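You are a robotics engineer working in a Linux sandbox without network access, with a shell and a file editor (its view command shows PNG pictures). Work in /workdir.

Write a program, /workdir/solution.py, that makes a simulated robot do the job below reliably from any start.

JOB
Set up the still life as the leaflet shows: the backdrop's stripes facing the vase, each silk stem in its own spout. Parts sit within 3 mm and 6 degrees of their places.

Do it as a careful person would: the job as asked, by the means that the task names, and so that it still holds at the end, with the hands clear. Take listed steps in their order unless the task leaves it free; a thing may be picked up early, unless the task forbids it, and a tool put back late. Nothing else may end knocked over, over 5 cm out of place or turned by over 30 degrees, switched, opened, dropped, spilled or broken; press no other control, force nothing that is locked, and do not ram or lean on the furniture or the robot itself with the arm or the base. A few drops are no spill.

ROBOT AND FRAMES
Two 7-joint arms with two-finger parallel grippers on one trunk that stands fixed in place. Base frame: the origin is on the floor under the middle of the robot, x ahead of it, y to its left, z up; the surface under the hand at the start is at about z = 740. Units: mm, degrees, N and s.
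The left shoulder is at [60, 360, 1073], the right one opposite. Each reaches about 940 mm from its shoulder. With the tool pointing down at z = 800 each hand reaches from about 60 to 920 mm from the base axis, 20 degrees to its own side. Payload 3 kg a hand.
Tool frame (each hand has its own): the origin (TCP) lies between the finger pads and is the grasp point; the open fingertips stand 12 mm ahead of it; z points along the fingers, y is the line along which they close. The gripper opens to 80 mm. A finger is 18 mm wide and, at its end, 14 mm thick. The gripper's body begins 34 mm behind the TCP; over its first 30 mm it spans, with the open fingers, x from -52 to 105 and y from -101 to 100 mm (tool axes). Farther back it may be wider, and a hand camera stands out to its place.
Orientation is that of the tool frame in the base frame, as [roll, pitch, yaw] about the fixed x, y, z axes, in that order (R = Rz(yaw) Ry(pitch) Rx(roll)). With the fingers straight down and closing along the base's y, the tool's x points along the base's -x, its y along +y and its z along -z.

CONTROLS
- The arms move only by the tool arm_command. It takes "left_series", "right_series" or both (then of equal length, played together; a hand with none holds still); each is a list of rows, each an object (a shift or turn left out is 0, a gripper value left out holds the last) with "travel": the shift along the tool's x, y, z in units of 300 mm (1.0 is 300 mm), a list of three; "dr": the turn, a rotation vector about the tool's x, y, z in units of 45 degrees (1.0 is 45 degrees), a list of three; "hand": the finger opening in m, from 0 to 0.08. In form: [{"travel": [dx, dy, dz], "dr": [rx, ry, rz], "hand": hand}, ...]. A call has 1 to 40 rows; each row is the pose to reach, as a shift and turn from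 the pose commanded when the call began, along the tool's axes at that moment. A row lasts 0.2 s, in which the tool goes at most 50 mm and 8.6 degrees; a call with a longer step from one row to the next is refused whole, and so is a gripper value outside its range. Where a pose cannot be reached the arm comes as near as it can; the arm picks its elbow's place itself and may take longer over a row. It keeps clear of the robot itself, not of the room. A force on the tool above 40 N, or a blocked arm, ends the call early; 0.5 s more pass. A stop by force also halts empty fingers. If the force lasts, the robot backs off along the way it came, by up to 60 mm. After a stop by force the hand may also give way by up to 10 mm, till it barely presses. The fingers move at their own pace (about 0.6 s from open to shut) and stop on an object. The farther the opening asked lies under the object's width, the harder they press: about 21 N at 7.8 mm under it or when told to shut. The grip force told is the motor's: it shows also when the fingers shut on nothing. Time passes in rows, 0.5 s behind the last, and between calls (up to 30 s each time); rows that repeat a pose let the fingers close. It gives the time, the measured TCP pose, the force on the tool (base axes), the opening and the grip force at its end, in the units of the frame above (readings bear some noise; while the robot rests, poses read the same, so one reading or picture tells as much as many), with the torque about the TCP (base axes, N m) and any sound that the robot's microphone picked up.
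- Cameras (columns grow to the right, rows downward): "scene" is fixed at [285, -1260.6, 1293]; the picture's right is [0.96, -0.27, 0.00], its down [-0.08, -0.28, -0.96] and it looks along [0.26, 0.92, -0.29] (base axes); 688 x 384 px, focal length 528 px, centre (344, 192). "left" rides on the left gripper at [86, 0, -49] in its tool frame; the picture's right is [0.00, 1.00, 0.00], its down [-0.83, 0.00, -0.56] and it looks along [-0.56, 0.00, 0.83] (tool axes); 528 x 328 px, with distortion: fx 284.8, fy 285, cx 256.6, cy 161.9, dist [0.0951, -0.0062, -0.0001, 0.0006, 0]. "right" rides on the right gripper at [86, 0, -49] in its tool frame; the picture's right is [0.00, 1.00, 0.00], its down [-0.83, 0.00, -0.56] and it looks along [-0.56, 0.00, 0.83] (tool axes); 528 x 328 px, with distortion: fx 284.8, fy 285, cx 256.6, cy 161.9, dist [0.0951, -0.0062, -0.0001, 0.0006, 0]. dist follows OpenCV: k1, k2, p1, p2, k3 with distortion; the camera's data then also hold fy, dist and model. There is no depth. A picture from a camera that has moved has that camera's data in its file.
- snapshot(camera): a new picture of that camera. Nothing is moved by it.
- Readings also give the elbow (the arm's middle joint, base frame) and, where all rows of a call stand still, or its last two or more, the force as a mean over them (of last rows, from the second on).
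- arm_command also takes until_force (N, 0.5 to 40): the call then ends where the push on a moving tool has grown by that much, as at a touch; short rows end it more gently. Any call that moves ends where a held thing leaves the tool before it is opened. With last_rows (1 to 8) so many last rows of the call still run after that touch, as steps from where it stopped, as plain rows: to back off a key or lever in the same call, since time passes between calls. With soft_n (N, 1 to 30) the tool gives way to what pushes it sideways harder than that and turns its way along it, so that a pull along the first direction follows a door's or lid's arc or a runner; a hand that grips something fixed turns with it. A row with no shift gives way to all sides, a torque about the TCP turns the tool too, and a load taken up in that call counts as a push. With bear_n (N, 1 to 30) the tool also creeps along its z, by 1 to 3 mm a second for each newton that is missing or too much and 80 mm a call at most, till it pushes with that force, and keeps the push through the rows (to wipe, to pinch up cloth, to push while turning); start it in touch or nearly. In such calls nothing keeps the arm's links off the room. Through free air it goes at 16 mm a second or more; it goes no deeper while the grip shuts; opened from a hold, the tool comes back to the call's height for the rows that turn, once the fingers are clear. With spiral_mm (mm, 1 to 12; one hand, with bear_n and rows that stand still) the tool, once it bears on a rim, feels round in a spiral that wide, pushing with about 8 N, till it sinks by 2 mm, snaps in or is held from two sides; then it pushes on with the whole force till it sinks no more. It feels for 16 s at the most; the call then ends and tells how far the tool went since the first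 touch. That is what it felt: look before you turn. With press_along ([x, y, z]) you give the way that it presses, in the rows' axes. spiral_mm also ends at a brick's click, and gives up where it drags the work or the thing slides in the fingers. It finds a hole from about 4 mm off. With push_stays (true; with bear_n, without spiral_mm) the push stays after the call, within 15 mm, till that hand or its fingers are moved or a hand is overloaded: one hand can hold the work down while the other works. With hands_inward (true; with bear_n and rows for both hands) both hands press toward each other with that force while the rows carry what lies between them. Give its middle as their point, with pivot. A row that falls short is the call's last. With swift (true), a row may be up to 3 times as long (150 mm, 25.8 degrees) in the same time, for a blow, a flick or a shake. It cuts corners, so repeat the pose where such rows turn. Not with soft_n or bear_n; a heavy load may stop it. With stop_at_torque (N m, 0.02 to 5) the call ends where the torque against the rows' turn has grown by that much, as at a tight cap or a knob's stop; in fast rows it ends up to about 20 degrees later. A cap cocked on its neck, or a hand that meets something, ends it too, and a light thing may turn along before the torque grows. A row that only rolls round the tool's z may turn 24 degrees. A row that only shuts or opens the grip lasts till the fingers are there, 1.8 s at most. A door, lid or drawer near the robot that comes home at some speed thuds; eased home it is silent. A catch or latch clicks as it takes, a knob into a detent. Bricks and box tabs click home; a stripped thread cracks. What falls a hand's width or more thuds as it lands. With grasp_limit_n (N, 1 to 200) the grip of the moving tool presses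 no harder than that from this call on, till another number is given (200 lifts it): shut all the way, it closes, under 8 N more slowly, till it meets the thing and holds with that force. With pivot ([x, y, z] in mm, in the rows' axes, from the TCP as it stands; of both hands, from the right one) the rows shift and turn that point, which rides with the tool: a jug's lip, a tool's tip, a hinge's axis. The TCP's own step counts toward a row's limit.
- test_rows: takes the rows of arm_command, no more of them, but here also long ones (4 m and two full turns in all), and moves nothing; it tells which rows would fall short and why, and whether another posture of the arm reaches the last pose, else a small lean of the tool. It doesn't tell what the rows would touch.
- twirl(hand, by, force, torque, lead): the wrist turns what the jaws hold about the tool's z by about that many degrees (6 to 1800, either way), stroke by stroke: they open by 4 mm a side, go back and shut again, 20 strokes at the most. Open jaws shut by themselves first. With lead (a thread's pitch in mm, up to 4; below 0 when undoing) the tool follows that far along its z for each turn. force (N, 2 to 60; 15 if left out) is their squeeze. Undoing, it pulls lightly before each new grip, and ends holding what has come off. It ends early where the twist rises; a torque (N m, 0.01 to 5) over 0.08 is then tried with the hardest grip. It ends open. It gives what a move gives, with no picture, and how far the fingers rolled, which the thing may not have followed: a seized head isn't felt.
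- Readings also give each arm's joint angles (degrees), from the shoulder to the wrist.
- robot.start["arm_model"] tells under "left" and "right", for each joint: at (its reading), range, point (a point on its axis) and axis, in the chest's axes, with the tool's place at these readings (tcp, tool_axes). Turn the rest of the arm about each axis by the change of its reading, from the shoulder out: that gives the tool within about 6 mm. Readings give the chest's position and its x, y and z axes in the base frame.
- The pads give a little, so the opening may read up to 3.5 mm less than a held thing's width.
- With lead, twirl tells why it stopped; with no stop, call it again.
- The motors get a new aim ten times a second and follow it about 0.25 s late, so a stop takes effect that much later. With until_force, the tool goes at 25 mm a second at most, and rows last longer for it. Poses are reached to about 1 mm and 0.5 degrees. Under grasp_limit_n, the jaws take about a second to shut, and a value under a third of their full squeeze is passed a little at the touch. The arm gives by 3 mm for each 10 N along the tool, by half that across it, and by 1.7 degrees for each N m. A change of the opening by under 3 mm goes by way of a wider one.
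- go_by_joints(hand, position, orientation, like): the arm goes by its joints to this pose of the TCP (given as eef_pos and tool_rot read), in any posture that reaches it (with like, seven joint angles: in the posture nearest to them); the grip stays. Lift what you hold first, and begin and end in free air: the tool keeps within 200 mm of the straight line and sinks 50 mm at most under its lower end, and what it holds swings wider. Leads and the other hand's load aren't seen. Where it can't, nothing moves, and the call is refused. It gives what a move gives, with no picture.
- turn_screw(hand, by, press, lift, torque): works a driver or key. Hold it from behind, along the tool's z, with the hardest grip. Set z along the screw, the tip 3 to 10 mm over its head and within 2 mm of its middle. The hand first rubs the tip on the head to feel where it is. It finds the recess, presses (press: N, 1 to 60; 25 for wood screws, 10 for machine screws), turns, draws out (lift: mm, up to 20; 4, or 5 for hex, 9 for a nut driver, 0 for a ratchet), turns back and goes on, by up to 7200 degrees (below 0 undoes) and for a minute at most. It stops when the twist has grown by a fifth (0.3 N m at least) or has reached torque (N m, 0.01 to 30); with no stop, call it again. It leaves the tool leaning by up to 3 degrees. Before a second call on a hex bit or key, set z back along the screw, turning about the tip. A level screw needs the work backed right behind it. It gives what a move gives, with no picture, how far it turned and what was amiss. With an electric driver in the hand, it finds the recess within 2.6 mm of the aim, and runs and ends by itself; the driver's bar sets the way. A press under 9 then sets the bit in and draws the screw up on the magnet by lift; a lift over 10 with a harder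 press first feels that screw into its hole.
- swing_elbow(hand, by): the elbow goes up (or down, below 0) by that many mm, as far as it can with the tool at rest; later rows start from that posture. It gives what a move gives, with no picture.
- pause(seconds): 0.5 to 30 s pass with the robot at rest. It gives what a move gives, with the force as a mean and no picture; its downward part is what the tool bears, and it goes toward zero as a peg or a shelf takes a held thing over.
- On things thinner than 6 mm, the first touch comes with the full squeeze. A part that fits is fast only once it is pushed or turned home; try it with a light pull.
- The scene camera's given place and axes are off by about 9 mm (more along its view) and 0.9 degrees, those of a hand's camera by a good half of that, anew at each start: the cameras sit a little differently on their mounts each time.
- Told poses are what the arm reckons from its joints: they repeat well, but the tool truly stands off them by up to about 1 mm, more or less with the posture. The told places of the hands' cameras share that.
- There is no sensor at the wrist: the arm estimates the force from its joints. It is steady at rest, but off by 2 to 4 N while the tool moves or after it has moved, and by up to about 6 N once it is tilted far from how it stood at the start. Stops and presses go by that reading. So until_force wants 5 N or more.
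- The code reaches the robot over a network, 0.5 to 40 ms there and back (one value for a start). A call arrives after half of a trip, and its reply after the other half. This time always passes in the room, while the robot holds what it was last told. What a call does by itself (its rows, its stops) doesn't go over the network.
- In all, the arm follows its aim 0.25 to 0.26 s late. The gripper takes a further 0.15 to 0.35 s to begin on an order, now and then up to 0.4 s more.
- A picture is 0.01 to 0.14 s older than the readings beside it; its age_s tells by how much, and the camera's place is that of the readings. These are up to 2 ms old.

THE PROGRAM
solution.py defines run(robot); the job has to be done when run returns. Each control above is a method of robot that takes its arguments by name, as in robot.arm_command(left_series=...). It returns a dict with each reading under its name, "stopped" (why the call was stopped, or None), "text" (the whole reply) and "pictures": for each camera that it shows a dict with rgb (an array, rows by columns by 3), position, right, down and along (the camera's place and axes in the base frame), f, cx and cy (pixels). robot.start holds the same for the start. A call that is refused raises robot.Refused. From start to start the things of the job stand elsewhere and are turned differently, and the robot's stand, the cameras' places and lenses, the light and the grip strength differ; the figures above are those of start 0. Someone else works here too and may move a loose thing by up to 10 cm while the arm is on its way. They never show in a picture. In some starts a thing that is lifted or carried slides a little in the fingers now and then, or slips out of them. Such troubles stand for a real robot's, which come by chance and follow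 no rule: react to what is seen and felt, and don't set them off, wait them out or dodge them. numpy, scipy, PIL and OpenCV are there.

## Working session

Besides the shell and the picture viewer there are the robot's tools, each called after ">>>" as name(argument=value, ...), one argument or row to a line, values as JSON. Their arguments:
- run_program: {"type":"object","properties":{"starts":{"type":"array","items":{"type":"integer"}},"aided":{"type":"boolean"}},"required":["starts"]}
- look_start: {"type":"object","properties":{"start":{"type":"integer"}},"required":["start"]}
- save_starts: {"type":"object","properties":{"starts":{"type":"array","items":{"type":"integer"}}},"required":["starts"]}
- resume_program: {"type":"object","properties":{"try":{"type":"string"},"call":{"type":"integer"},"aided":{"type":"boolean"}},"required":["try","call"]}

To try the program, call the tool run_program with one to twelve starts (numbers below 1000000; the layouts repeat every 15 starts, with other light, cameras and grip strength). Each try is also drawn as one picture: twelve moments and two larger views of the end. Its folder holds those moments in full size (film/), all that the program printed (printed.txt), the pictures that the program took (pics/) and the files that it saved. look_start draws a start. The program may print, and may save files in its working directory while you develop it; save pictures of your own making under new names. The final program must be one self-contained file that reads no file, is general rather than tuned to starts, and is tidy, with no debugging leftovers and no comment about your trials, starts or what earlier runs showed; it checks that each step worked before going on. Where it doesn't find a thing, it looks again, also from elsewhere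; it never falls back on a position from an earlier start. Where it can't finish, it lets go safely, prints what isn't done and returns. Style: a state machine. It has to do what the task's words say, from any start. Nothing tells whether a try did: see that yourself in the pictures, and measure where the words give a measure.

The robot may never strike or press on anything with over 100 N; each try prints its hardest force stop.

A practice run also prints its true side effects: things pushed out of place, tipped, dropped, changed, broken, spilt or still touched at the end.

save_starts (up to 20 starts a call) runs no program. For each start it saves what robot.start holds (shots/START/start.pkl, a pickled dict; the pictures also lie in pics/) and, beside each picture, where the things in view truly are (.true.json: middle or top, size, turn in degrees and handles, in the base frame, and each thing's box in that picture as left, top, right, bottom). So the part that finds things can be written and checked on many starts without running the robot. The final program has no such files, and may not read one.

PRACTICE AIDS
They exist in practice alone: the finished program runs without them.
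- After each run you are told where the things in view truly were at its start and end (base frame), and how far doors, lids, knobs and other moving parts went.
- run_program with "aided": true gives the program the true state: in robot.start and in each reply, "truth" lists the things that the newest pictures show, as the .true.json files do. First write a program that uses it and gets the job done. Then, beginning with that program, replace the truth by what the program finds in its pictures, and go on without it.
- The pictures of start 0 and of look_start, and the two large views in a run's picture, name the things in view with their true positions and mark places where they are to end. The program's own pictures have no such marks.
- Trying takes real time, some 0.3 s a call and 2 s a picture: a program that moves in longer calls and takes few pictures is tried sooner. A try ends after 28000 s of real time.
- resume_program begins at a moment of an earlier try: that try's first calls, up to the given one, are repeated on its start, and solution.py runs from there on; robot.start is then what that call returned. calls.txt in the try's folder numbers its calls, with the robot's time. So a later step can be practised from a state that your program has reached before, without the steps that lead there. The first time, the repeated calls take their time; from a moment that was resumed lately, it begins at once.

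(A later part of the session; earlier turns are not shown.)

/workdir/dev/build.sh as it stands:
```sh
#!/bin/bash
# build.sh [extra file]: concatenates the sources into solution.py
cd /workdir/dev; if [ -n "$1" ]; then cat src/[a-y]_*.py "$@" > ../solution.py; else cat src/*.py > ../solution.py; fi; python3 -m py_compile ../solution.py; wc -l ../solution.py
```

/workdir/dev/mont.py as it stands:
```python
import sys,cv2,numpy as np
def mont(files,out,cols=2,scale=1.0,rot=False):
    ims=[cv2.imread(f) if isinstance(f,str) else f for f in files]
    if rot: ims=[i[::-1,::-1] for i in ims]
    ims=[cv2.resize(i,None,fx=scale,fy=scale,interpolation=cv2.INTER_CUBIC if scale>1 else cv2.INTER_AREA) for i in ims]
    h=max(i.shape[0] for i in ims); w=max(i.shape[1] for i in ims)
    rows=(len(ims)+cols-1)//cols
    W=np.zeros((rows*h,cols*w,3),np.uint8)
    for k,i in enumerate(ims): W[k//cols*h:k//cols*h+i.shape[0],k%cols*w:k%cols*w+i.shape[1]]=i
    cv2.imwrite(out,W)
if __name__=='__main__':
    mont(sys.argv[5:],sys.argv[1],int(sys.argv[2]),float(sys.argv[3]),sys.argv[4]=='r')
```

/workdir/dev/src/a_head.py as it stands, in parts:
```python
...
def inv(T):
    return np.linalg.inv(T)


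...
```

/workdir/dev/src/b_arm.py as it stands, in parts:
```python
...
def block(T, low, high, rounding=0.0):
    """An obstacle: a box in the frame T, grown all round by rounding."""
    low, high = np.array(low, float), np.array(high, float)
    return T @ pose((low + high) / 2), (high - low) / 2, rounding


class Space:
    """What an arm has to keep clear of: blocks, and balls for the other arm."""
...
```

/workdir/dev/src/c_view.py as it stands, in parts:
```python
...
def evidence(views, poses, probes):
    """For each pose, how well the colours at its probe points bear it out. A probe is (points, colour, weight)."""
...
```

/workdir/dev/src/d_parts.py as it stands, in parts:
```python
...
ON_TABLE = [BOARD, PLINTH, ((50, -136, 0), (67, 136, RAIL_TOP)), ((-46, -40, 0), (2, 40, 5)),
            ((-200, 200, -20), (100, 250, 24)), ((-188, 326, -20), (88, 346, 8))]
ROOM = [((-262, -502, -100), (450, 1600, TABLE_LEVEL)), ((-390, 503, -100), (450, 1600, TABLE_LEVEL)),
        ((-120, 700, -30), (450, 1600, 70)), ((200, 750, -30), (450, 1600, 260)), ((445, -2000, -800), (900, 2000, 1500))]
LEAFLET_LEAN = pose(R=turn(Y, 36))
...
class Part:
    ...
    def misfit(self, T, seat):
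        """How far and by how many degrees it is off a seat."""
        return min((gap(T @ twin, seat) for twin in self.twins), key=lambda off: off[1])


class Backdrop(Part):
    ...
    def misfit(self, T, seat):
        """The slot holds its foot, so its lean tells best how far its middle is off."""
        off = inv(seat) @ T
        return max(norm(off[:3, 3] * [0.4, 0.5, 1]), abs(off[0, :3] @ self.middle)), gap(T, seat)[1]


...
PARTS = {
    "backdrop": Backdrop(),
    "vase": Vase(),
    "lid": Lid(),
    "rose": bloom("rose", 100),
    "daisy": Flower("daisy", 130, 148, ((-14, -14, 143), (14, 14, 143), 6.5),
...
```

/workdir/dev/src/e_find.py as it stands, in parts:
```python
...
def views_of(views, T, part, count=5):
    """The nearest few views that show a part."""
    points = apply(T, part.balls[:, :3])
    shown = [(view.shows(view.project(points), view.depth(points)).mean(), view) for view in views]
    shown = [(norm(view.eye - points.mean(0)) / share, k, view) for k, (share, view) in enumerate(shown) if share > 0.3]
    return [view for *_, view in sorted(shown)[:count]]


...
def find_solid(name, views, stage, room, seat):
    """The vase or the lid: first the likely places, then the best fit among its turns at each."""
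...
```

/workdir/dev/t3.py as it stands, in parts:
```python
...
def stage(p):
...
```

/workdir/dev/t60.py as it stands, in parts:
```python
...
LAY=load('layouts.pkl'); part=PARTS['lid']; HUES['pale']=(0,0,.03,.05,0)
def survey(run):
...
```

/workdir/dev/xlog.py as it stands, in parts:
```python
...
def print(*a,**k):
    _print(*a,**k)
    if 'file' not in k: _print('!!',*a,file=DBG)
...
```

```bash
cd /workdir/dev; ./build.sh xlog.py; head -20 dv.py; cat t54.py; cat > t62.py <<'E'
from t60 import *
import time
for run in sorted(glob.glob('/workdir/runs/03[45]_*'))[int(sys.argv[1])::2]:
    k=int(run[-3:])%15; views,D=survey(run); stage=D['stage']; Tt=stage@inv(LAY[k][0])@LAY[k][2]['lid']
    room=Space([block(D['leaflet']@LEAFLET_LEAN,(-3,-214,0),(200,214,332))]+[block(stage,*b) for b in ROOM+ON_TABLE])
    t=time.time(); T=find_solid('lid',views,stage,room,None)
    print(run[-12:],k,None if T is None else (np.round(PARTS['lid'].misfit(T,Tt),1),evidence(views_of(views,T,part),[T],part.probes).round(2)),round(time.time()-t,1),flush=True)
E
export OMP_NUM_THREADS=1; (python3 t62.py 0 > /tmp/a0 2>&1 & python3 t62.py 1 > /tmp/a1 2>&1; wait); cat /tmp/a0 /tmp/a1
```

```text
2408 ../solution.py
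import pickle,glob,json,os,time
for _f in sorted(glob.glob('/workdir/dev/src/[a-y]_*.py')): exec(compile(open(_f).read(),_f,'exec'))
np.set_printoptions(suppress=True,precision=2,linewidth=170)
from mont import mont
def load(f): return pickle.load(open(f,'rb'))
def draw(view,items,s=2,crop=None):
    im=cv2.resize(np.clip(view.raw,0,255).astype(np.uint8)[:,:,::-1],None,fx=s,fy=s,interpolation=cv2.INTER_CUBIC)
    allp=[]
    for shape,T in items:
        for pts,al,col,w in shape.features(view,T):
            px=view.project(pts); px=px[view.shows(px,view.depth(pts))]; allp.append(px)
            for p in px: cv2.circle(im,tuple(np.round(((p+.5)*s-.5)*8).astype(int)),6,(0,0,255) if w==0 else (255,0,0),-1,cv2.LINE_AA,3)
    if crop:
        c=np.concatenate(allp); c=((c.min(0)+c.max(0))/2*s).astype(int); x=np.clip(c[0]-crop[0]//2,0,im.shape[1]-crop[0]); y=np.clip(c[1]-crop[1]//2,0,im.shape[0]-crop[1]); im=im[y:y+crop[1],x:x+crop[0]]
    return im
def rect(v,o,a,b,n,m,step):
    g=np.array(o,float)+np.arange(n)[None,:,None]*step*np.array(a,float)+np.arange(m)[:,None,None]*step*np.array(b,float)
    uv=v.project(g).astype(np.float32); return cv2.remap(np.clip(v.raw,0,255).astype(np.uint8),uv[...,0],uv[...,1],cv2.INTER_CUBIC)[:,:,::-1]
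def grid(im,step,s=10):
    im=im.copy(); n=int(round(s/step)); o=im.copy()
from dv import *
import sys
def getv(run,n):
    d=load(f'{run}/v{n:03}.pkl'); v=View.__new__(View); v.__dict__.update(d); v.raw=v.raw.astype(np.float32); v.open_to=v.open_to.astype(np.float32); return v
if __name__=='__main__':
  for run in sorted(glob.glob('/workdir/runs/03[34]_*')):
    F=load(run+'/fits.pkl')['fits']; last=None
    for f in F:
        if f['state']!='examine' or f['views']==last: continue
        last=f['views']; v=getv(run,last[0]); part=PARTS[f['name']]; out=[]
        for by in (0,7,-7,14,22,30,40,50,60):
            T=refit(part,v.tool@pose(R=turn(Y,by))@inv(v.tool)@f['T0'],[v])
            if T is not None:
                m=edges_met(part.shape,T,v); a=(inv(v.tool)@T); b=inv(v.tool)@f['T0']
                out.append((m.sum(),len(m),by,round(float(angle_about(Y,b[:3,2],a[:3,2])),1),(inv(T)@v.tool)[2,3].round(1)-(inv(f['T0'])@v.tool)[2,3].round(1)))
        first=[o for o in out if o[2]==0]; best=max(out,default=None)
        if not first or best[0]>first[0][0]+1 or first[0][0]<.9*first[0][1] or abs(best[3])>3: print(run[-12:],last,f['name'],[tuple(round(float(x)) for x in o) for o in out])
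        else: print('.',end='')
034_start289 4 (array([1.1, 0.6]), array([1.31])) 3.1
034_start354 9 (array([1. , 0.9]), array([1.56])) 3.2
034_start384 9 (array([1.1, 1. ]), array([1.64])) 2.9
035_start300 0 (array([1. , 0.7]), array([1.66])) 2.9
035_start302 2 (array([2. , 0.4]), array([1.37])) 2.9
035_start305 5 (array([1. , 0.2]), array([1.29])) 3.3
035_start307 7 (array([1.4, 0.3]), array([1.63])) 2.9
035_start310 10 (array([1.8, 0.5]), array([1.32])) 3.1
035_start313 13 (array([1. , 0.2]), array([1.73])) 3.3
034_start327 12 (array([0.4, 0.1]), array([1.71])) 3.4
034_start369 9 (array([1.4, 0.5]), array([1.68])) 3.1
034_start399 9 (array([1.5, 0.6]), array([1.64])) 3.1
035_start301 1 (array([0.5, 0.2]), array([1.41])) 3.1
035_start303 3 (array([1.7, 0.4]), array([0.97])) 3.3
035_start306 6 (array([1.3, 0.6]), array([1.43])) 2.8
035_start308 8 (array([0.7, 0.2]), array([1.04])) 4.6
035_start311 11 (array([1.3, 0.7]), array([1.43])) 3.1
035_start314 14 (array([0.8, 0.4]), array([1.49])) 3.2
```

```bash
cd /workdir/dev; ./build.sh; awk 'length>130' ../solution.py | wc -l; grep -n "open(\|pickle\|truth" ../solution.py; cp ../solution.py /workdir/dev/final_036.py
```

```text
2311 ../solution.py
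0
```

>>> run_program(
  starts=[1005,1006,1007,1008,1009,1010,1011,1012,1013,1014,1015,1017],
)

```text
start 1005: the program ran to its end; ended at 1239 s after 787 calls; force stops 0; side effects: none; picture: runs/036_start1005/film.png
truly, at the start (base frame, mm): striped backdrop middle [605.0, 315.0, 877.0], turned 0.0 degrees; flat vase middle [483.0, -76.0, 796.0], turned 134.0 degrees; five spout lid middle [530.0, -335.0, 776.0], turned -21.0 degrees; silk fern middle [665.0, 200.0, 835.0], turned -90.0 degrees; silk daisy middle [433.0, 67.0, 754.0], turned 86.0 degrees; silk rose middle [448.0, 132.0, 759.0], turned 4.0 degrees; silk poppy middle [823.0, 125.0, 753.0], turned 149.0 degrees; silk leaf sprig middle [544.0, 200.0, 834.0], turned -90.0 degrees; still life board middle [605.0, -25.0, 766.0], turned -90.0 degrees; still life stage middle [655.0, -25.0, 771.0], turned -90.0 degrees
truly, at the end (base frame, mm): striped backdrop middle [713.0, -25.0, 893.0], turned -90.0 degrees; flat vase middle [633.0, -25.0, 812.0], turned 90.0 degrees; five spout lid middle [633.0, -25.0, 871.0], turned 91.0 degrees; silk fern middle [631.0, 52.0, 928.0], turned -86.0 degrees; silk daisy middle [632.0, 16.0, 935.0], turned 104.0 degrees; silk rose middle [628.0, -25.0, 934.0], turned -14.0 degrees; silk poppy middle [634.0, -67.0, 938.0], turned 135.0 degrees; silk leaf sprig middle [635.0, -101.0, 927.0], turned -89.0 degrees
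grasp: the poppy does not come along: None
the poppy is not where it should be
The still life is set up.

start 1006: the program ran to its end; ended at 1076 s after 689 calls; force stops 0; side effects: none; picture: runs/036_start1006/film.png
truly, at the start (base frame, mm): striped backdrop middle [605.0, 265.0, 877.0], turned 0.0 degrees; flat vase middle [675.0, -320.0, 796.0], turned 78.0 degrees; five spout lid middle [463.0, -157.0, 776.0], turned -140.0 degrees; silk fern middle [665.0, 150.0, 835.0], turned -90.0 degrees; silk daisy middle [452.0, 44.0, 761.0], turned -65.0 degrees; silk rose middle [474.0, 87.0, 759.0], turned 101.0 degrees; silk poppy middle [606.0, -89.0, 778.0], turned -12.0 degrees; silk leaf sprig middle [544.0, 150.0, 834.0], turned -90.0 degrees; still life board middle [605.0, -75.0, 766.0], turned -90.0 degrees; still life stage middle [655.0, -75.0, 771.0], turned -90.0 degrees
truly, at the end (base frame, mm): striped backdrop middle [713.0, -75.0, 893.0], turned -90.0 degrees; flat vase middle [633.0, -74.0, 812.0], turned 90.0 degrees; five spout lid middle [632.0, -75.0, 871.0], turned -91.0 degrees; silk fern middle [633.0, 2.0, 928.0], turned -87.0 degrees; silk daisy middle [633.0, -34.0, 935.0], turned -173.0 degrees; silk rose middle [633.0, -79.0, 934.0], turned 49.0 degrees; silk poppy middle [631.0, -118.0, 937.0], turned -6.0 degrees; silk leaf sprig middle [631.0, -151.0, 927.0], turned -89.0 degrees
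The still life is set up.

start 1007: the program ran to its end; ended at 959 s after 613 calls; force stops 0; side effects: none; picture: runs/036_start1007/film.png
truly, at the start (base frame, mm): striped backdrop middle [705.0, 365.0, 877.0], turned 0.0 degrees; flat vase middle [769.0, -263.0, 796.0], turned 178.0 degrees; five spout lid middle [544.0, -181.0, 776.0], turned -120.0 degrees; silk fern middle [765.0, 250.0, 835.0], turned -90.0 degrees; silk daisy middle [569.0, 177.0, 759.0], turned -36.0 degrees; silk rose middle [587.0, 3.0, 765.0], turned -141.0 degrees; silk poppy middle [587.0, 74.0, 758.0], turned -179.0 degrees; silk leaf sprig middle [644.0, 250.0, 834.0], turned -90.0 degrees; still life stage middle [755.0, 25.0, 771.0], turned -90.0 degrees; still life board middle [705.0, 25.0, 766.0], turned -90.0 degrees
truly, at the end (base frame, mm): striped backdrop middle [813.0, 24.0, 893.0], turned -90.0 degrees; flat vase middle [733.0, 24.0, 812.0], turned 89.0 degrees; five spout lid middle [734.0, 23.0, 871.0], turned 89.0 degrees; silk fern middle [734.0, 100.0, 928.0], turned -88.0 degrees; silk daisy middle [734.0, 64.0, 936.0], turned 160.0 degrees; silk rose middle [730.0, 21.0, 934.0], turned -1.0 degrees; silk poppy middle [733.0, -20.0, 937.0], turned -4.0 degrees; silk leaf sprig middle [733.0, -53.0, 927.0], turned -93.0 degrees
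the vase is not where it should be
The still life is set up.

start 1008: the program ran to its end; ended at 1600 s after 1039 calls; force stops 0; side effects: none; picture: runs/036_start1008/film.png
truly, at the start (base frame, mm): striped backdrop middle [605.0, 365.0, 877.0], turned 0.0 degrees; flat vase middle [651.0, -301.0, 796.0], turned 97.0 degrees; five spout lid middle [488.0, -308.0, 776.0], turned -138.0 degrees; silk fern middle [665.0, 250.0, 835.0], turned -90.0 degrees; silk daisy middle [432.0, 173.0, 754.0], turned 110.0 degrees; silk rose middle [783.0, 209.0, 757.0], turned -31.0 degrees; silk poppy middle [610.0, 288.0, 766.0], turned -63.0 degrees; silk leaf sprig middle [544.0, 250.0, 834.0], turned -90.0 degrees; still life stage middle [655.0, 25.0, 771.0], turned -90.0 degrees; still life board middle [605.0, 25.0, 766.0], turned -90.0 degrees; flower leaflet middle [912.0, -243.0, 873.0], turned -91.0 degrees
truly, at the end (base frame, mm): striped backdrop middle [713.0, 24.0, 893.0], turned -90.0 degrees; flat vase middle [633.0, 25.0, 812.0], turned 87.0 degrees; five spout lid middle [633.0, 24.0, 871.0], turned 87.0 degrees; silk fern middle [637.0, 101.0, 928.0], turned -94.0 degrees; silk daisy middle [635.0, 65.0, 935.0], turned 102.0 degrees; silk rose middle [635.0, 28.0, 934.0], turned 164.0 degrees; silk poppy middle [631.0, -19.0, 937.0], turned -7.0 degrees; silk leaf sprig middle [630.0, -52.0, 927.0], turned -93.0 degrees
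the poppy has turned in the fingers
the poppy is not where it should be
the fern is not where it should be
The still life is set up.

start 1009: the program ran to its end; ended at 783 s after 509 calls; force stops 0; side effects: none; picture: runs/036_start1009/film.png
truly, at the start (base frame, mm): striped backdrop middle [605.0, 415.0, 877.0], turned 0.0 degrees; flat vase middle [476.0, -116.0, 796.0], turned 132.0 degrees; five spout lid middle [499.0, -245.0, 776.0], turned -159.0 degrees; silk fern middle [665.0, 300.0, 835.0], turned -90.0 degrees; silk daisy middle [686.0, 497.0, 753.0], turned 89.0 degrees; silk rose middle [474.0, 199.0, 759.0], turned 107.0 degrees; silk poppy middle [755.0, 367.0, 759.0], turned -171.0 degrees; silk leaf sprig middle [544.0, 300.0, 834.0], turned -90.0 degrees; still life stage middle [655.0, 75.0, 771.0], turned -90.0 degrees; still life board middle [605.0, 75.0, 766.0], turned -90.0 degrees; flower leaflet middle [898.0, -189.0, 873.0], turned -91.0 degrees
truly, at the end (base frame, mm): striped backdrop middle [713.0, 74.0, 893.0], turned -90.0 degrees; flat vase middle [633.0, 73.0, 812.0], turned 90.0 degrees; five spout lid middle [633.0, 73.0, 871.0], turned 89.0 degrees; silk fern middle [634.0, 150.0, 928.0], turned -93.0 degrees; silk daisy middle [634.0, 114.0, 935.0], turned 20.0 degrees; silk rose middle [629.0, 71.0, 934.0], turned 7.0 degrees; silk poppy middle [632.0, 30.0, 937.0], turned -2.0 degrees; silk leaf sprig middle [632.0, -3.0, 927.0], turned -91.0 degrees
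align: the fern does not come in line
The still life is set up.

start 1010: the program ran to its end; ended at 1350 s after 856 calls; force stops 0; side effects: none; picture: runs/036_start1010/film.png
truly, at the start (base frame, mm): striped backdrop middle [655.0, 265.0, 877.0], turned 0.0 degrees; flat vase middle [504.0, -232.0, 796.0], turned 19.0 degrees; five spout lid middle [469.0, -124.0, 771.0], turned -68.0 degrees; silk fern middle [715.0, 150.0, 835.0], turned -90.0 degrees; silk daisy middle [487.0, 6.0, 759.0], turned 179.0 degrees; silk rose middle [581.0, 0.0, 765.0], turned 71.0 degrees; silk poppy middle [848.0, -22.0, 759.0], turned -12.0 degrees; silk leaf sprig middle [594.0, 150.0, 834.0], turned -90.0 degrees; still life board middle [655.0, -75.0, 766.0], turned -90.0 degrees; still life stage middle [705.0, -75.0, 771.0], turned -90.0 degrees
truly, at the end (base frame, mm): striped backdrop middle [763.0, -74.0, 893.0], turned -90.0 degrees; flat vase middle [684.0, -74.0, 812.0], turned 91.0 degrees; five spout lid middle [683.0, -73.0, 871.0], turned 90.0 degrees; silk fern middle [683.0, 4.0, 928.0], turned -95.0 degrees; silk daisy middle [684.0, -32.0, 935.0], turned -159.0 degrees; silk rose middle [680.0, -77.0, 934.0], turned 15.0 degrees; silk poppy middle [683.0, -116.0, 937.0], turned 75.0 degrees; silk leaf sprig middle [683.0, -149.0, 927.0], turned -89.0 degrees
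the sprig is not where it should be
The still life is set up.

start 1011: the program ran to its end; ended at 1048 s after 657 calls; force stops 0; side effects: none; picture: runs/036_start1011/film.png
truly, at the start (base frame, mm): striped backdrop middle [555.0, 415.0, 877.0], turned 0.0 degrees; flat vase middle [613.0, -291.0, 796.0], turned 86.0 degrees; five spout lid middle [432.0, -243.0, 776.0], turned -118.0 degrees; silk fern middle [615.0, 300.0, 835.0], turned -90.0 degrees; silk daisy middle [397.0, 97.0, 759.0], turned -47.0 degrees; silk rose middle [647.0, 371.0, 819.0], turned -174.0 degrees; silk poppy middle [389.0, 143.0, 759.0], turned 60.0 degrees; silk leaf sprig middle [494.0, 300.0, 834.0], turned -90.0 degrees; flower leaflet middle [881.0, -176.0, 873.0], turned -91.0 degrees; still life stage middle [605.0, 75.0, 771.0], turned -90.0 degrees; still life board middle [555.0, 75.0, 766.0], turned -90.0 degrees
truly, at the end (base frame, mm): striped backdrop middle [663.0, 74.0, 893.0], turned -90.0 degrees; flat vase middle [583.0, 74.0, 812.0], turned 91.0 degrees; five spout lid middle [583.0, 74.0, 871.0], turned 91.0 degrees; silk fern middle [582.0, 151.0, 928.0], turned -88.0 degrees; silk daisy middle [582.0, 115.0, 935.0], turned -131.0 degrees; silk rose middle [583.0, 69.0, 934.0], turned 69.0 degrees; silk poppy middle [583.0, 31.0, 937.0], turned 24.0 degrees; silk leaf sprig middle [583.0, -2.0, 927.0], turned -91.0 degrees
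The still life is set up.

start 1012: the program ran to its end; ended at 854 s after 562 calls; force stops 0; side effects: none; picture: runs/036_start1012/film.png
truly, at the start (base frame, mm): striped backdrop middle [605.0, 365.0, 877.0], turned 0.0 degrees; flat vase middle [508.0, -35.0, 796.0], turned 168.0 degrees; five spout lid middle [565.0, -283.0, 776.0], turned -55.0 degrees; silk fern middle [665.0, 250.0, 835.0], turned -90.0 degrees; silk daisy middle [521.0, 318.0, 826.0], turned -12.0 degrees; silk rose middle [529.0, 131.0, 765.0], turned 90.0 degrees; silk poppy middle [819.0, 161.0, 753.0], turned 42.0 degrees; silk leaf sprig middle [544.0, 250.0, 833.0], turned -93.0 degrees; still life stage middle [655.0, 25.0, 771.0], turned -90.0 degrees; still life board middle [605.0, 25.0, 766.0], turned -90.0 degrees; flower leaflet middle [937.0, -219.0, 873.0], turned -88.0 degrees
truly, at the end (base frame, mm): striped backdrop middle [713.0, 26.0, 893.0], turned -90.0 degrees; flat vase middle [634.0, 24.0, 812.0], turned 90.0 degrees; five spout lid middle [634.0, 24.0, 871.0], turned 91.0 degrees; silk fern middle [633.0, 101.0, 928.0], turned -90.0 degrees; silk daisy middle [632.0, 65.0, 935.0], turned 14.0 degrees; silk rose middle [630.0, 26.0, 934.0], turned 6.0 degrees; silk poppy middle [635.0, -18.0, 938.0], turned 134.0 degrees; silk leaf sprig middle [635.0, -52.0, 927.0], turned -90.0 degrees
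The still life is set up.

start 1013: the program ran to its end; ended at 792 s after 512 calls; force stops 0; side effects: none; picture: runs/036_start1013/film.png
truly, at the start (base frame, mm): striped backdrop middle [605.0, 215.0, 877.0], turned 0.0 degrees; flat vase middle [742.0, -362.0, 796.0], turned -121.0 degrees; five spout lid middle [797.0, -224.0, 768.0], turned 89.0 degrees; silk fern middle [665.0, 100.0, 835.0], turned -90.0 degrees; silk daisy middle [425.0, -26.0, 753.0], turned 94.0 degrees; silk rose middle [829.0, 158.0, 751.0], turned 60.0 degrees; silk poppy middle [527.0, -142.0, 772.0], turned 142.0 degrees; silk leaf sprig middle [544.0, 100.0, 834.0], turned -90.0 degrees; still life stage middle [655.0, -125.0, 771.0], turned -90.0 degrees; still life board middle [605.0, -125.0, 766.0], turned -90.0 degrees
truly, at the end (base frame, mm): striped backdrop middle [713.0, -125.0, 893.0], turned -90.0 degrees; flat vase middle [633.0, -126.0, 812.0], turned -90.0 degrees; five spout lid middle [633.0, -127.0, 871.0], turned 90.0 degrees; silk fern middle [633.0, -50.0, 928.0], turned -87.0 degrees; silk daisy middle [633.0, -86.0, 935.0], turned 92.0 degrees; silk rose middle [631.0, -125.0, 934.0], turned 125.0 degrees; silk poppy middle [633.0, -170.0, 937.0], turned 13.0 degrees; silk leaf sprig middle [633.0, -203.0, 926.0], turned -92.0 degrees
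The still life is set up.

start 1014: the program ran to its end; ended at 1131 s after 735 calls; force stops 0; side effects: none; picture: runs/036_start1014/film.png
truly, at the start (base frame, mm): striped backdrop middle [705.0, 265.0, 877.0], turned 0.0 degrees; flat vase middle [624.0, -122.0, 796.0], turned 84.0 degrees; five spout lid middle [723.0, -298.0, 776.0], turned 142.0 degrees; silk fern middle [765.0, 150.0, 835.0], turned -90.0 degrees; silk daisy middle [555.0, -52.0, 762.0], turned -67.0 degrees; silk rose middle [887.0, 82.0, 758.0], turned 166.0 degrees; silk poppy middle [576.0, 57.0, 762.0], turned 7.0 degrees; silk leaf sprig middle [644.0, 150.0, 834.0], turned -90.0 degrees; still life board middle [705.0, -75.0, 766.0], turned -90.0 degrees; still life stage middle [755.0, -75.0, 771.0], turned -90.0 degrees
truly, at the end (base frame, mm): striped backdrop middle [813.0, -74.0, 893.0], turned -90.0 degrees; flat vase middle [733.0, -73.0, 812.0], turned 90.0 degrees; five spout lid middle [733.0, -73.0, 871.0], turned -89.0 degrees; silk fern middle [733.0, 4.0, 928.0], turned 87.0 degrees; silk daisy middle [733.0, -32.0, 935.0], turned -165.0 degrees; silk rose middle [730.0, -72.0, 934.0], turned 46.0 degrees; silk poppy middle [733.0, -116.0, 937.0], turned -12.0 degrees; silk leaf sprig middle [734.0, -149.0, 927.0], turned -90.0 degrees
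the lid is not where it should be
the fern is not where it should be
The still life is set up.

start 1015: the program ran to its end; ended at 1317 s after 856 calls; force stops 0; side effects: none; picture: runs/036_start1015/film.png
truly, at the start (base frame, mm): striped backdrop middle [605.0, 215.0, 877.0], turned 0.0 degrees; flat vase middle [621.0, -494.0, 796.0], turned 1.0 degrees; five spout lid middle [677.0, -395.0, 776.0], turned -75.0 degrees; silk fern middle [665.0, 100.0, 835.0], turned -90.0 degrees; silk daisy middle [495.0, -195.0, 765.0], turned -169.0 degrees; silk rose middle [527.0, 18.0, 819.0], turned -104.0 degrees; silk poppy middle [541.0, -124.0, 764.0], turned 85.0 degrees; silk leaf sprig middle [544.0, 100.0, 834.0], turned -90.0 degrees; small green gouache pot middle [600.0, 602.0, 760.0], turned -81.0 degrees; small gold gouache pot middle [600.0, 668.0, 760.0], turned -90.0 degrees; small black gouache pot middle [600.0, 734.0, 760.0], turned -99.0 degrees; small lemon gouache pot middle [666.0, 602.0, 760.0], turned -90.0 degrees; still life stage middle [655.0, -125.0, 771.0], turned -90.0 degrees; small white gouache pot middle [666.0, 668.0, 760.0], turned -99.0 degrees; still life board middle [605.0, -125.0, 766.0], turned -90.0 degrees; small violet gouache pot middle [600.0, 800.0, 760.0], turned -108.0 degrees
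truly, at the end (base frame, mm): striped backdrop middle [711.0, -125.0, 893.0], turned -90.0 degrees; flat vase middle [633.0, -126.0, 812.0], turned 90.0 degrees; five spout lid middle [632.0, -127.0, 871.0], turned -89.0 degrees; silk fern middle [631.0, -50.0, 928.0], turned -88.0 degrees; silk daisy middle [632.0, -86.0, 936.0], turned 169.0 degrees; silk rose middle [637.0, -128.0, 934.0], turned 94.0 degrees; silk poppy middle [633.0, -170.0, 937.0], turned 16.0 degrees; silk leaf sprig middle [634.0, -203.0, 927.0], turned -91.0 degrees
the lid is not where it should be
align: the daisy is not to be made out in the hand
align: the daisy is not to be made out in the hand
align: the daisy is not to be made out in the hand
the daisy is not where it should be
The still life is set up.

start 1017: the program ran to its end; ended at 1073 s after 677 calls; force stops 0; side effects: none; picture: runs/036_start1017/film.png
truly, at the start (base frame, mm): striped backdrop middle [705.0, 364.0, 877.0], turned 0.0 degrees; flat vase middle [725.0, -300.0, 796.0], turned 95.0 degrees; five spout lid middle [623.0, 14.0, 776.0], turned 71.0 degrees; silk fern middle [765.0, 250.0, 835.0], turned -90.0 degrees; silk daisy middle [831.0, 283.0, 759.0], turned 77.0 degrees; silk rose middle [576.0, 149.0, 759.0], turned 168.0 degrees; silk poppy middle [692.0, 400.0, 815.0], turned 36.0 degrees; silk leaf sprig middle [644.0, 250.0, 834.0], turned -90.0 degrees
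truly, at the end (base frame, mm): striped backdrop middle [813.0, 24.0, 893.0], turned -90.0 degrees; flat vase middle [733.0, 26.0, 812.0], turned 90.0 degrees; five spout lid middle [734.0, 26.0, 871.0], turned 90.0 degrees; silk fern middle [733.0, 103.0, 928.0], turned -88.0 degrees; silk daisy middle [733.0, 67.0, 936.0], turned 143.0 degrees; silk rose middle [736.0, 26.0, 934.0], turned -2.0 degrees; silk poppy middle [733.0, -16.0, 937.0], turned -4.0 degrees; silk leaf sprig middle [734.0, -50.0, 927.0], turned -92.0 degrees
the poppy is not where it should be
The still life is set up.
```

View /workdir/runs/036_start1011/film.png

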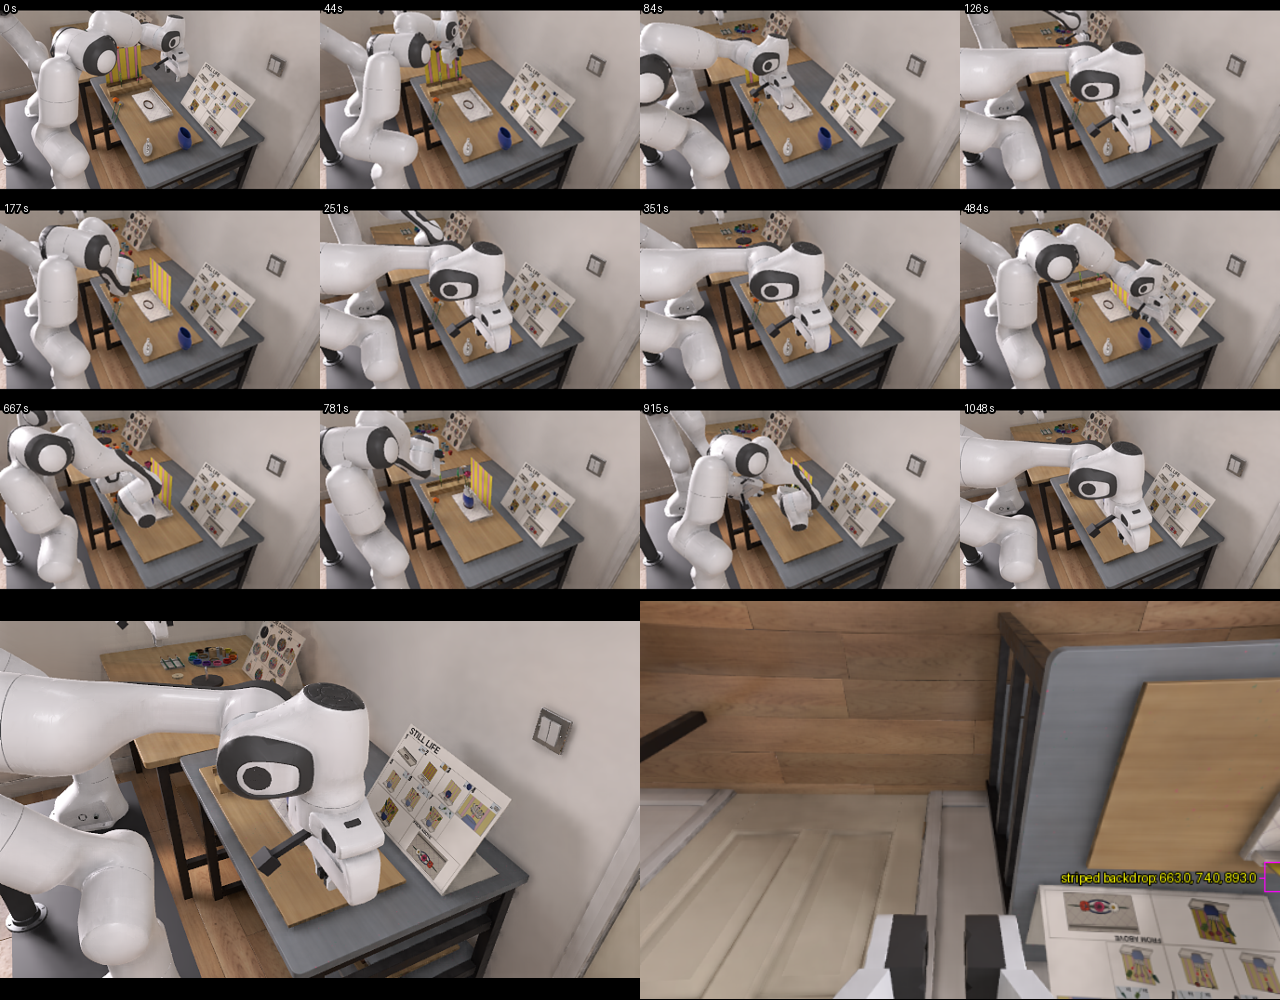

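```bash
cd /workdir; ls runs/036_start1011 runs/036_start1011/film | head -50; cat shots/0/pics/*scene*.true.json | head -60
```

```text
runs/036_start1011:
calls.txt
film
film.png
pics
printed.txt
solution.py

runs/036_start1011/film:
00_0s.png
01_44s.png
02_84s.png
03_126s.png
04_177s.png
05_251s.png
06_351s.png
07_484s.png
08_667s.png
09_781s.png
10_915s.png
11_1048s.png
{"time_s": 0.0, "things": [{"name": "striped backdrop", "centre": [605.0, 315.0, 877.0], "size": [260.0, 3.0, 250.0], "yaw": 0.0, "tilt": 2, "foot_top_z": [752.0, 1002.0], "box": [262, 132, 346, 209]}, {"name": "flat vase", "centre": [483.0, -76.0, 796.0], "size": [110.0, 56.0, 88.0], "yaw": 133.0, "tilt": 0, "foot_top_z": [752.0, 840.0], "box": [271, 226, 310, 267]}, {"name": "five spout lid", "centre": [530.0, -335.0, 776.0], "size": [97.0, 46.0, 48.0], "yaw": -21.0, "tilt": 0, "foot_top_z": [752.0, 800.0], "box": [312, 288, 359, 314]}, {"name": "silk fern", "centre": [665.0, 200.0, 835.0], "size": [46.0, 5.0, 158.0], "yaw": -90.0, "tilt": 0, "foot_top_z": [756.0, 914.0], "box": [331, 172, 335, 208]}, {"name": "silk daisy", "centre": [433.0, 67.0, 754.0], "size": [48.0, 48.0, 148.0], "yaw": 86.0, "tilt": 73, "foot_top_z": [707.0, 801.0], "box": [237, 240, 271, 253]}, {"name": "silk rose", "centre": [449.0, 132.0, 759.0], "size": [42.0, 42.0, 135.0], "yaw": 4.0, "tilt": 76, "foot_top_z": [722.0, 796.0], "box": [244, 218, 287, 244]}, {"name": "silk poppy", "centre": [823.0, 124.0, 753.0], "size": [41.0, 42.0, 153.0], "yaw": 149.0, "tilt": 82, "foot_top_z": [713.0, 793.0], "box": [383, 207, 405, 234]}, {"name": "silk leaf sprig", "centre": [544.0, 200.0, 834.0], "size": [43.0, 5.0, 155.0], "yaw": -90.0, "tilt": 1, "foot_top_z": [756.0, 911.0], "box": [291, 173, 295, 212]}, {"name": "still life stage",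 "centre": [655.0, -25.0, 771.0], "size": [280.0, 150.0, 38.0], "yaw": -90.0, "tilt": 0, "foot_top_z": [752.0, 790.0], "box": [312, 216, 397, 273]}, {"name": "flower leaflet", "centre": [952.0, -270.0, 873.0], "size": [420.0, 193.0, 265.0], "yaw": -89.0, "tilt": 0, "foot_top_z": [740.0, 1005.0], "box": [426, 150, 599, 329]}]}
```

```bash
cd /workdir; ls runs/036_start1011/pics | tail -8; ls runs/036_start1011/pics | wc -l; du -sh runs; df -h . | tail -1; python3 - <<'E'
import glob,cv2,numpy as np
ims=[]
for r in sorted(glob.glob('/workdir/runs/036_*')):
    f=sorted(glob.glob(r+'/pics/*.png'))
    im=cv2.imread(f[-1]); cv2.putText(im,r[-4:]+' '+f[-1][-14:],(5,18),0,.6,(0,255,255),2); ims.append(cv2.resize(im,(462,287)))
cv2.imwrite('/tmp/o.png',np.vstack([np.hstack(ims[i:i+3]) for i in range(0,12,3)]))
E
```

```text
700_left.json
700_left.png
703_left.json
703_left.png
707_right.json
707_right.png
710_right.json
710_right.png
324
18G	runs
/dev/vda        252G   19G   63G  23% /
```

View /tmp/o.png

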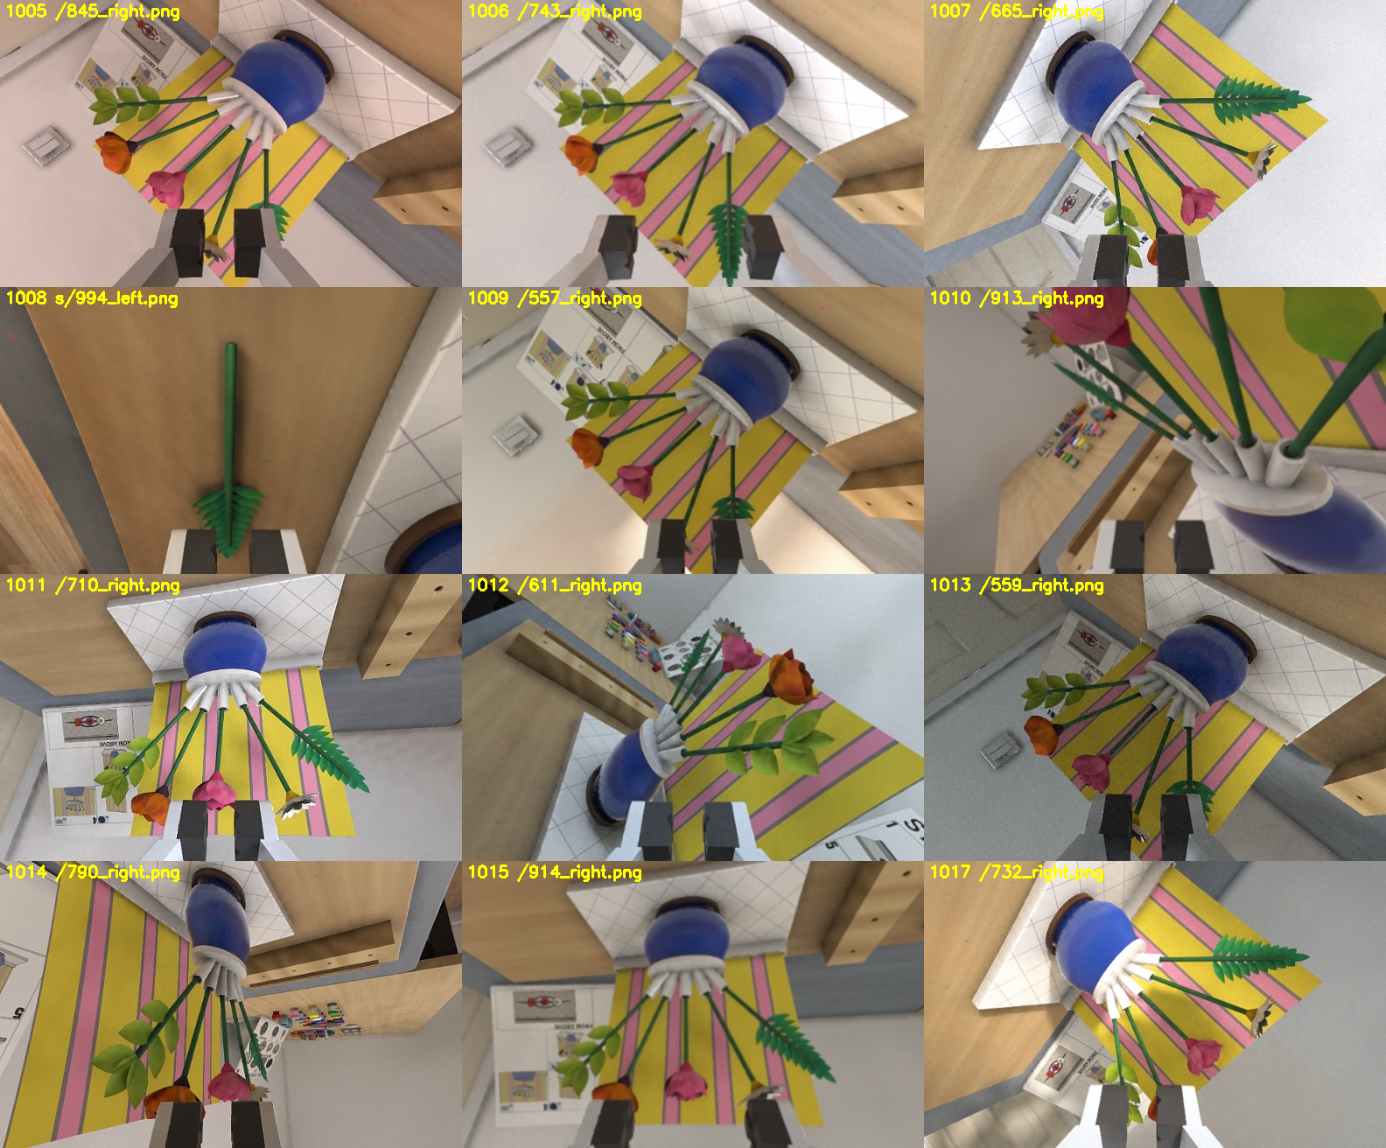

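```bash
cd /workdir/runs; for r in 035_*; do echo "== $r"; grep -E "place rose.*SEATED|true silk rose|MOVED silk rose" $r/debug.txt | tail -5 | cut -c1-170; done
```

```text
== 035_start300
  . place rose [-22.   -0.2  97.9] z[-0.    0.03  1.  ] y[-0.1   0.99 -0.03] SEATED [0.4 1.7]
  .    true silk rose [-23.7   1.  166. ] 1.0 2
  . MOVED silk rose [-23.7   1.  166. ] 1.0 -> [-22.7   2.  166. ] 2.0 4
  . place rose [-22.8  -1.   97.8] z[0.02 0.06 1.  ] y[-0.1   0.99 -0.06] SEATED [1.5 3.5]
  .    true silk rose [-21.7   2.  166. ] 1.0 4
== 035_start301
  . MOVED silk rose [-25.  -4. 166.] 49.0 -> [-24.  -5. 166.] 49.0 4
  . MOVED silk rose [-24.  -5. 166.] 49.0 -> [-25.  -4. 166.] 49.0 4
  . MOVED silk rose [-25.  -4. 166.] 49.0 -> [-23.  -6. 166.] 49.0 4
  . place rose [-21.1  -1.7  97.6] z[-0.01 -0.04  1.  ] y[-0.8   0.6   0.02] SEATED [0.4 2.5]
  .    true silk rose [-22.  -6. 166.] 48.0 4
== 035_start302
  . place rose [-23.1  -0.5  97.5] z[-0.03 -0.03  1.  ] y[0.11 0.99 0.03] SEATED [1.2 2.4]
  .    true silk rose [-24.9  -1.3 166.1] -9.0 3
  . MOVED silk rose [-24.9  -1.3 166.1] -9.0 -> [-24.9  -3.3 166.1] -9.0 4
  . place rose [-22.   -1.   97.9] z[-0.03 -0.05  1.  ] y[0.1  0.99 0.05] SEATED [0.6 3.3]
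  .    true silk rose [-24.9  -3.3 166.1] -9.0 4
== 035_start303
  .    true silk rose [127.9 184.2 -11. ] -31.0 76
  .    true silk rose [-100.1 -232.8   -5. ] -72.0 81
  . place rose [-21.1   1.3  97.5] z[-0.04  0.04  1.  ] y[-0.12  0.99 -0.05] SEATED [0.2 3.4]
  .    true silk rose [-23.1   3.2 166. ] 149.0 4
  . MOVED silk rose [-23.1   3.2 166. ] 149.0 -> [-22.1   4.2 166. ] 150.0 4
== 035_start305
  .    true silk rose [-123.6   75.3   -3. ] 71.0 82
  . place rose [-23.5   1.   97.8] z[-0.04 -0.    1.  ] y[-0.02  1.    0.  ] SEATED [0.8 2. ]
  .    true silk rose [-26.6   1.3 166. ] 13.0 4
  . MOVED silk rose [-26.6   1.3 166. ] 13.0 -> [-27.6   0.3 166. ] 14.0 4
  . MOVED silk rose [-27.6   0.3 166. ] 14.0 -> [-26.6   1.3 166. ] 14.0 4
== 035_start306
  .    true silk rose [-19.2   2.4 166. ] 72.0 2
  . MOVED silk rose [-19.2   2.4 166. ] 72.0 -> [-19.2   4.4 166. ] 71.0 4
  . MOVED silk rose [-19.2   4.4 166. ] 71.0 -> [-18.2   3.4 166. ] 71.0 4
  . MOVED silk rose [-18.2   3.4 166. ] 71.0 -> [-19.2   4.4 166. ] 72.0 4
  . MOVED silk rose [-19.2   4.4 166. ] 72.0 -> [-18.2   3.4 166. ] 72.0 4
== 035_start307
  . place rose [-23.5   1.4  97.6] z[0.04 0.04 1.  ] y[-0.16  0.99 -0.03] SEATED [0.9 3.5]
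  .    true silk rose [-21.3   2.3 166. ] 8.0 4
  . MOVED silk rose [-21.3   2.3 166. ] 7.0 -> [-20.3   3.3 166. ] 7.0 4
  . place rose [-22.5   1.6  97.7] z[0.04 0.06 1.  ] y[-0.16  0.99 -0.05] SEATED [0.5 3.9]
  .    true silk rose [-21.3   3.3 166. ] 7.0 4
== 035_start308
  . MOVED silk rose [-23.3  -1.3 166. ] 117.0 -> [-23.3  -3.3 166. ] 117.0 4
  . MOVED silk rose [-23.3  -3.3 166. ] 117.0 -> [-21.3  -3.3 166. ] 117.0 4
  . MOVED silk rose [-21.3  -3.3 166. ] 117.0 -> [-22.3  -2.3 166. ] 117.0 4
  . MOVED silk rose [-22.3  -2.3 166. ] 117.0 -> [-23.3  -1.3 166. ] 118.0 4
  . MOVED silk rose [-23.3  -1.3 166. ] 118.0 -> [-24.3  -2.3 166. ] 117.0 4
== 035_start310
  .    true silk rose [-128.1  143.    51. ] -104.0 174
  . place rose [-23.8   0.6  98.1] z[0.04 0.06 1.  ] y[-0.    1.   -0.06] SEATED [1.8 3.9]
  .    true silk rose [-19.1   4.  166. ] 97.0 4
  . MOVED silk rose [-19.1   4.  166. ] 97.0 -> [-18.1   3.  166. ] 97.0 4
  . MOVED silk rose [-18.1   3.  166. ] 97.0 -> [-19.1   4.  166. ] 97.0 4
== 035_start311
  . MOVED silk rose [-25.9  -3.8 166. ] 7.0 -> [-25.9  -5.8 166. ] 7.0 4
  . MOVED silk rose [-25.9  -5.8 166. ] 7.0 -> [-26.9  -7.8 166. ] 7.0 4
  . MOVED silk rose [-26.9  -7.8 166. ] 7.0 -> [-26.9  -2.8 166. ] 7.0 3
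  . place rose [-23.    0.   97.6] z[-0.03 -0.01  1.  ] y[0.11 0.99 0.01] SEATED [1.6 1.9]
  .    true silk rose [-26.9  -2.8 166. ] 7.0 3
== 035_start313
  . place rose [-21.8  -1.2  97.5] z[-0.05 -0.01  1.  ] y[-0.11  0.99  0.  ] SEATED [0.4 2.9]
  .    true silk rose [-25.1  -3.1 166. ] 3.0 4
  . MOVED silk rose [-25.1  -3.1 166. ] 3.0 -> [-26.1  -2.1 166. ] 4.0 4
  . MOVED silk rose [-26.1  -2.1 166. ] 4.0 -> [-22.1   0.9 166. ] 3.0 4
  . MOVED silk rose [-22.1   0.9 166. ] 3.0 -> [-25.1  -0.1 166. ] 3.0 4
== 035_start314
  .    true silk rose [146.1  82.8 -16. ] 179.0 82
  .    true silk rose [-100.9 -227.2   -4. ] -99.0 82
  . place rose [-21.6  -1.9  97.6] z[-0.05  0.04  1.  ] y[-0.2   0.98 -0.05] SEATED [1.1 3.5]
  .    true silk rose [-22.9  -0.2 166. ] 79.0 3
  . MOVED silk rose [-22.9  -0.2 166. ] 79.0 -> [-23.9   0.8 166. ] 79.0 4
```

>>> look_start(
  start=0,
)

```text
time: 0.0
left_eef_pos: [538.9, 284.5, 1107.1]
left_tool_rot: [180.0, 0.0, -179.9]
left_contact_force: [0.0, 0.0, 0.0]
left_wrist_torque: [0.0, 0.0, 0.0]
left_opening: 80.1
left_grasp_force: 0.1
left_joint angles: [5.1, -12.3, 3.6, 126.9, 0.8, 65.3, 8.4]
left_elbow: [73.0, 353.9, 1399.1]
right_eef_pos: [650.9, -223.4, 1138.8]
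right_tool_rot: [180.0, 0.1, -179.9]
right_contact_force: [0.0, 0.0, 0.0]
right_wrist_torque: [0.0, 0.0, 0.0]
right_opening: 80.1
right_grasp_force: 0.0
right_joint angles: [8.2, 8.2, 5.2, 98.1, -0.8, 73.6, 13.4]
right_elbow: [183.9, -334.8, 1373.9]
chest position: [-0.2, -0.2, 1073.1]
chest axes: [[1.0, 0.0, 0.0], [0.0, 1.0, 0.0], [0.0, 0.0, 1.0]]
pictures: runs/037_start0/pics/000_scene.png, runs/037_start0/pics/000_right.png, runs/037_start0/pics/000_left.png
```

View /workdir/runs/037_start0/pics/000_right.png

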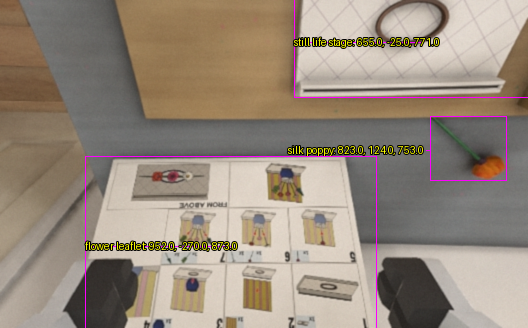

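```bash
cd /workdir/runs; head -c 1500 036_start1008/calls.txt; echo; grep -c . 036_start1008/calls.txt; grep -i "thud\|sound\|click" 036_*/calls.txt | cut -c1-220 | head -20; cat 036_start1008/printed.txt | head
```

```text
1 2.1 s go_by_joints
2 3.6 s go_by_joints
3 4.6 s pause
4 4.6 s snapshot
5 7.7 s go_by_joints
6 10.9 s go_by_joints
7 11.9 s pause
8 11.9 s snapshot
9 15.4 s go_by_joints
10 16.4 s pause
11 16.4 s snapshot
12 18.9 s go_by_joints
13 19.9 s pause
14 19.9 s snapshot
15 23.8 s go_by_joints
16 24.8 s pause
17 24.8 s snapshot
18 26.6 s go_by_joints
19 27.6 s pause
20 27.6 s snapshot
21 30.8 s go_by_joints
22 34.2 s go_by_joints
23 35.2 s pause
24 35.2 s snapshot
25 38.6 s go_by_joints
26 39.6 s pause
27 39.6 s snapshot
28 41.6 s go_by_joints
29 42.6 s pause
30 42.6 s snapshot
31 47.0 s go_by_joints
32 48.0 s pause
33 48.0 s snapshot
34 49.8 s go_by_joints
35 50.8 s pause
36 50.9 s snapshot
37 54.3 s go_by_joints
38 57.6 s go_by_joints
39 58.6 s pause
40 58.6 s snapshot
41 60.4 s go_by_joints
42 61.4 s pause
43 61.4 s snapshot
44 64.2 s go_by_joints
45 65.2 s pause
46 65.2 s snapshot
47 66.4 s go_by_joints
48 67.4 s pause
49 67.4 s snapshot
50 69.4 s go_by_joints
51 70.4 s pause
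52 70.4 s snapshot
53 73.0 s go_by_joints
54 76.6 s go_by_joints
55 77.6 s pause
56 77.7 s snapshot
57 79.7 s go_by_joints
58 80.7 s pause
59 80.7 s snapshot
60 83.8 s go_by_joints
61 84.8 s pause
62 84.8 s snapshot
63 87.2 s go_by_joints
64 88.2 s pause
65 88.2 s snapshot
66 100.0 s go_by_joints
67 103.2 s go_by_joints
68 104.3 s go_by_joints
69 105.3 s pause
70 105.3 s snapshot
71 107.4 s go_by_joints
72 108.4 s pause
73 108.4 s snapshot
74 111.6 s arm_command
75 113.3 s go_by_joints
76 114.3 s go_by_joint
1039
the poppy has turned in the fingers
the poppy is not where it should be
the fern is not where it should be
The still life is set up.
```

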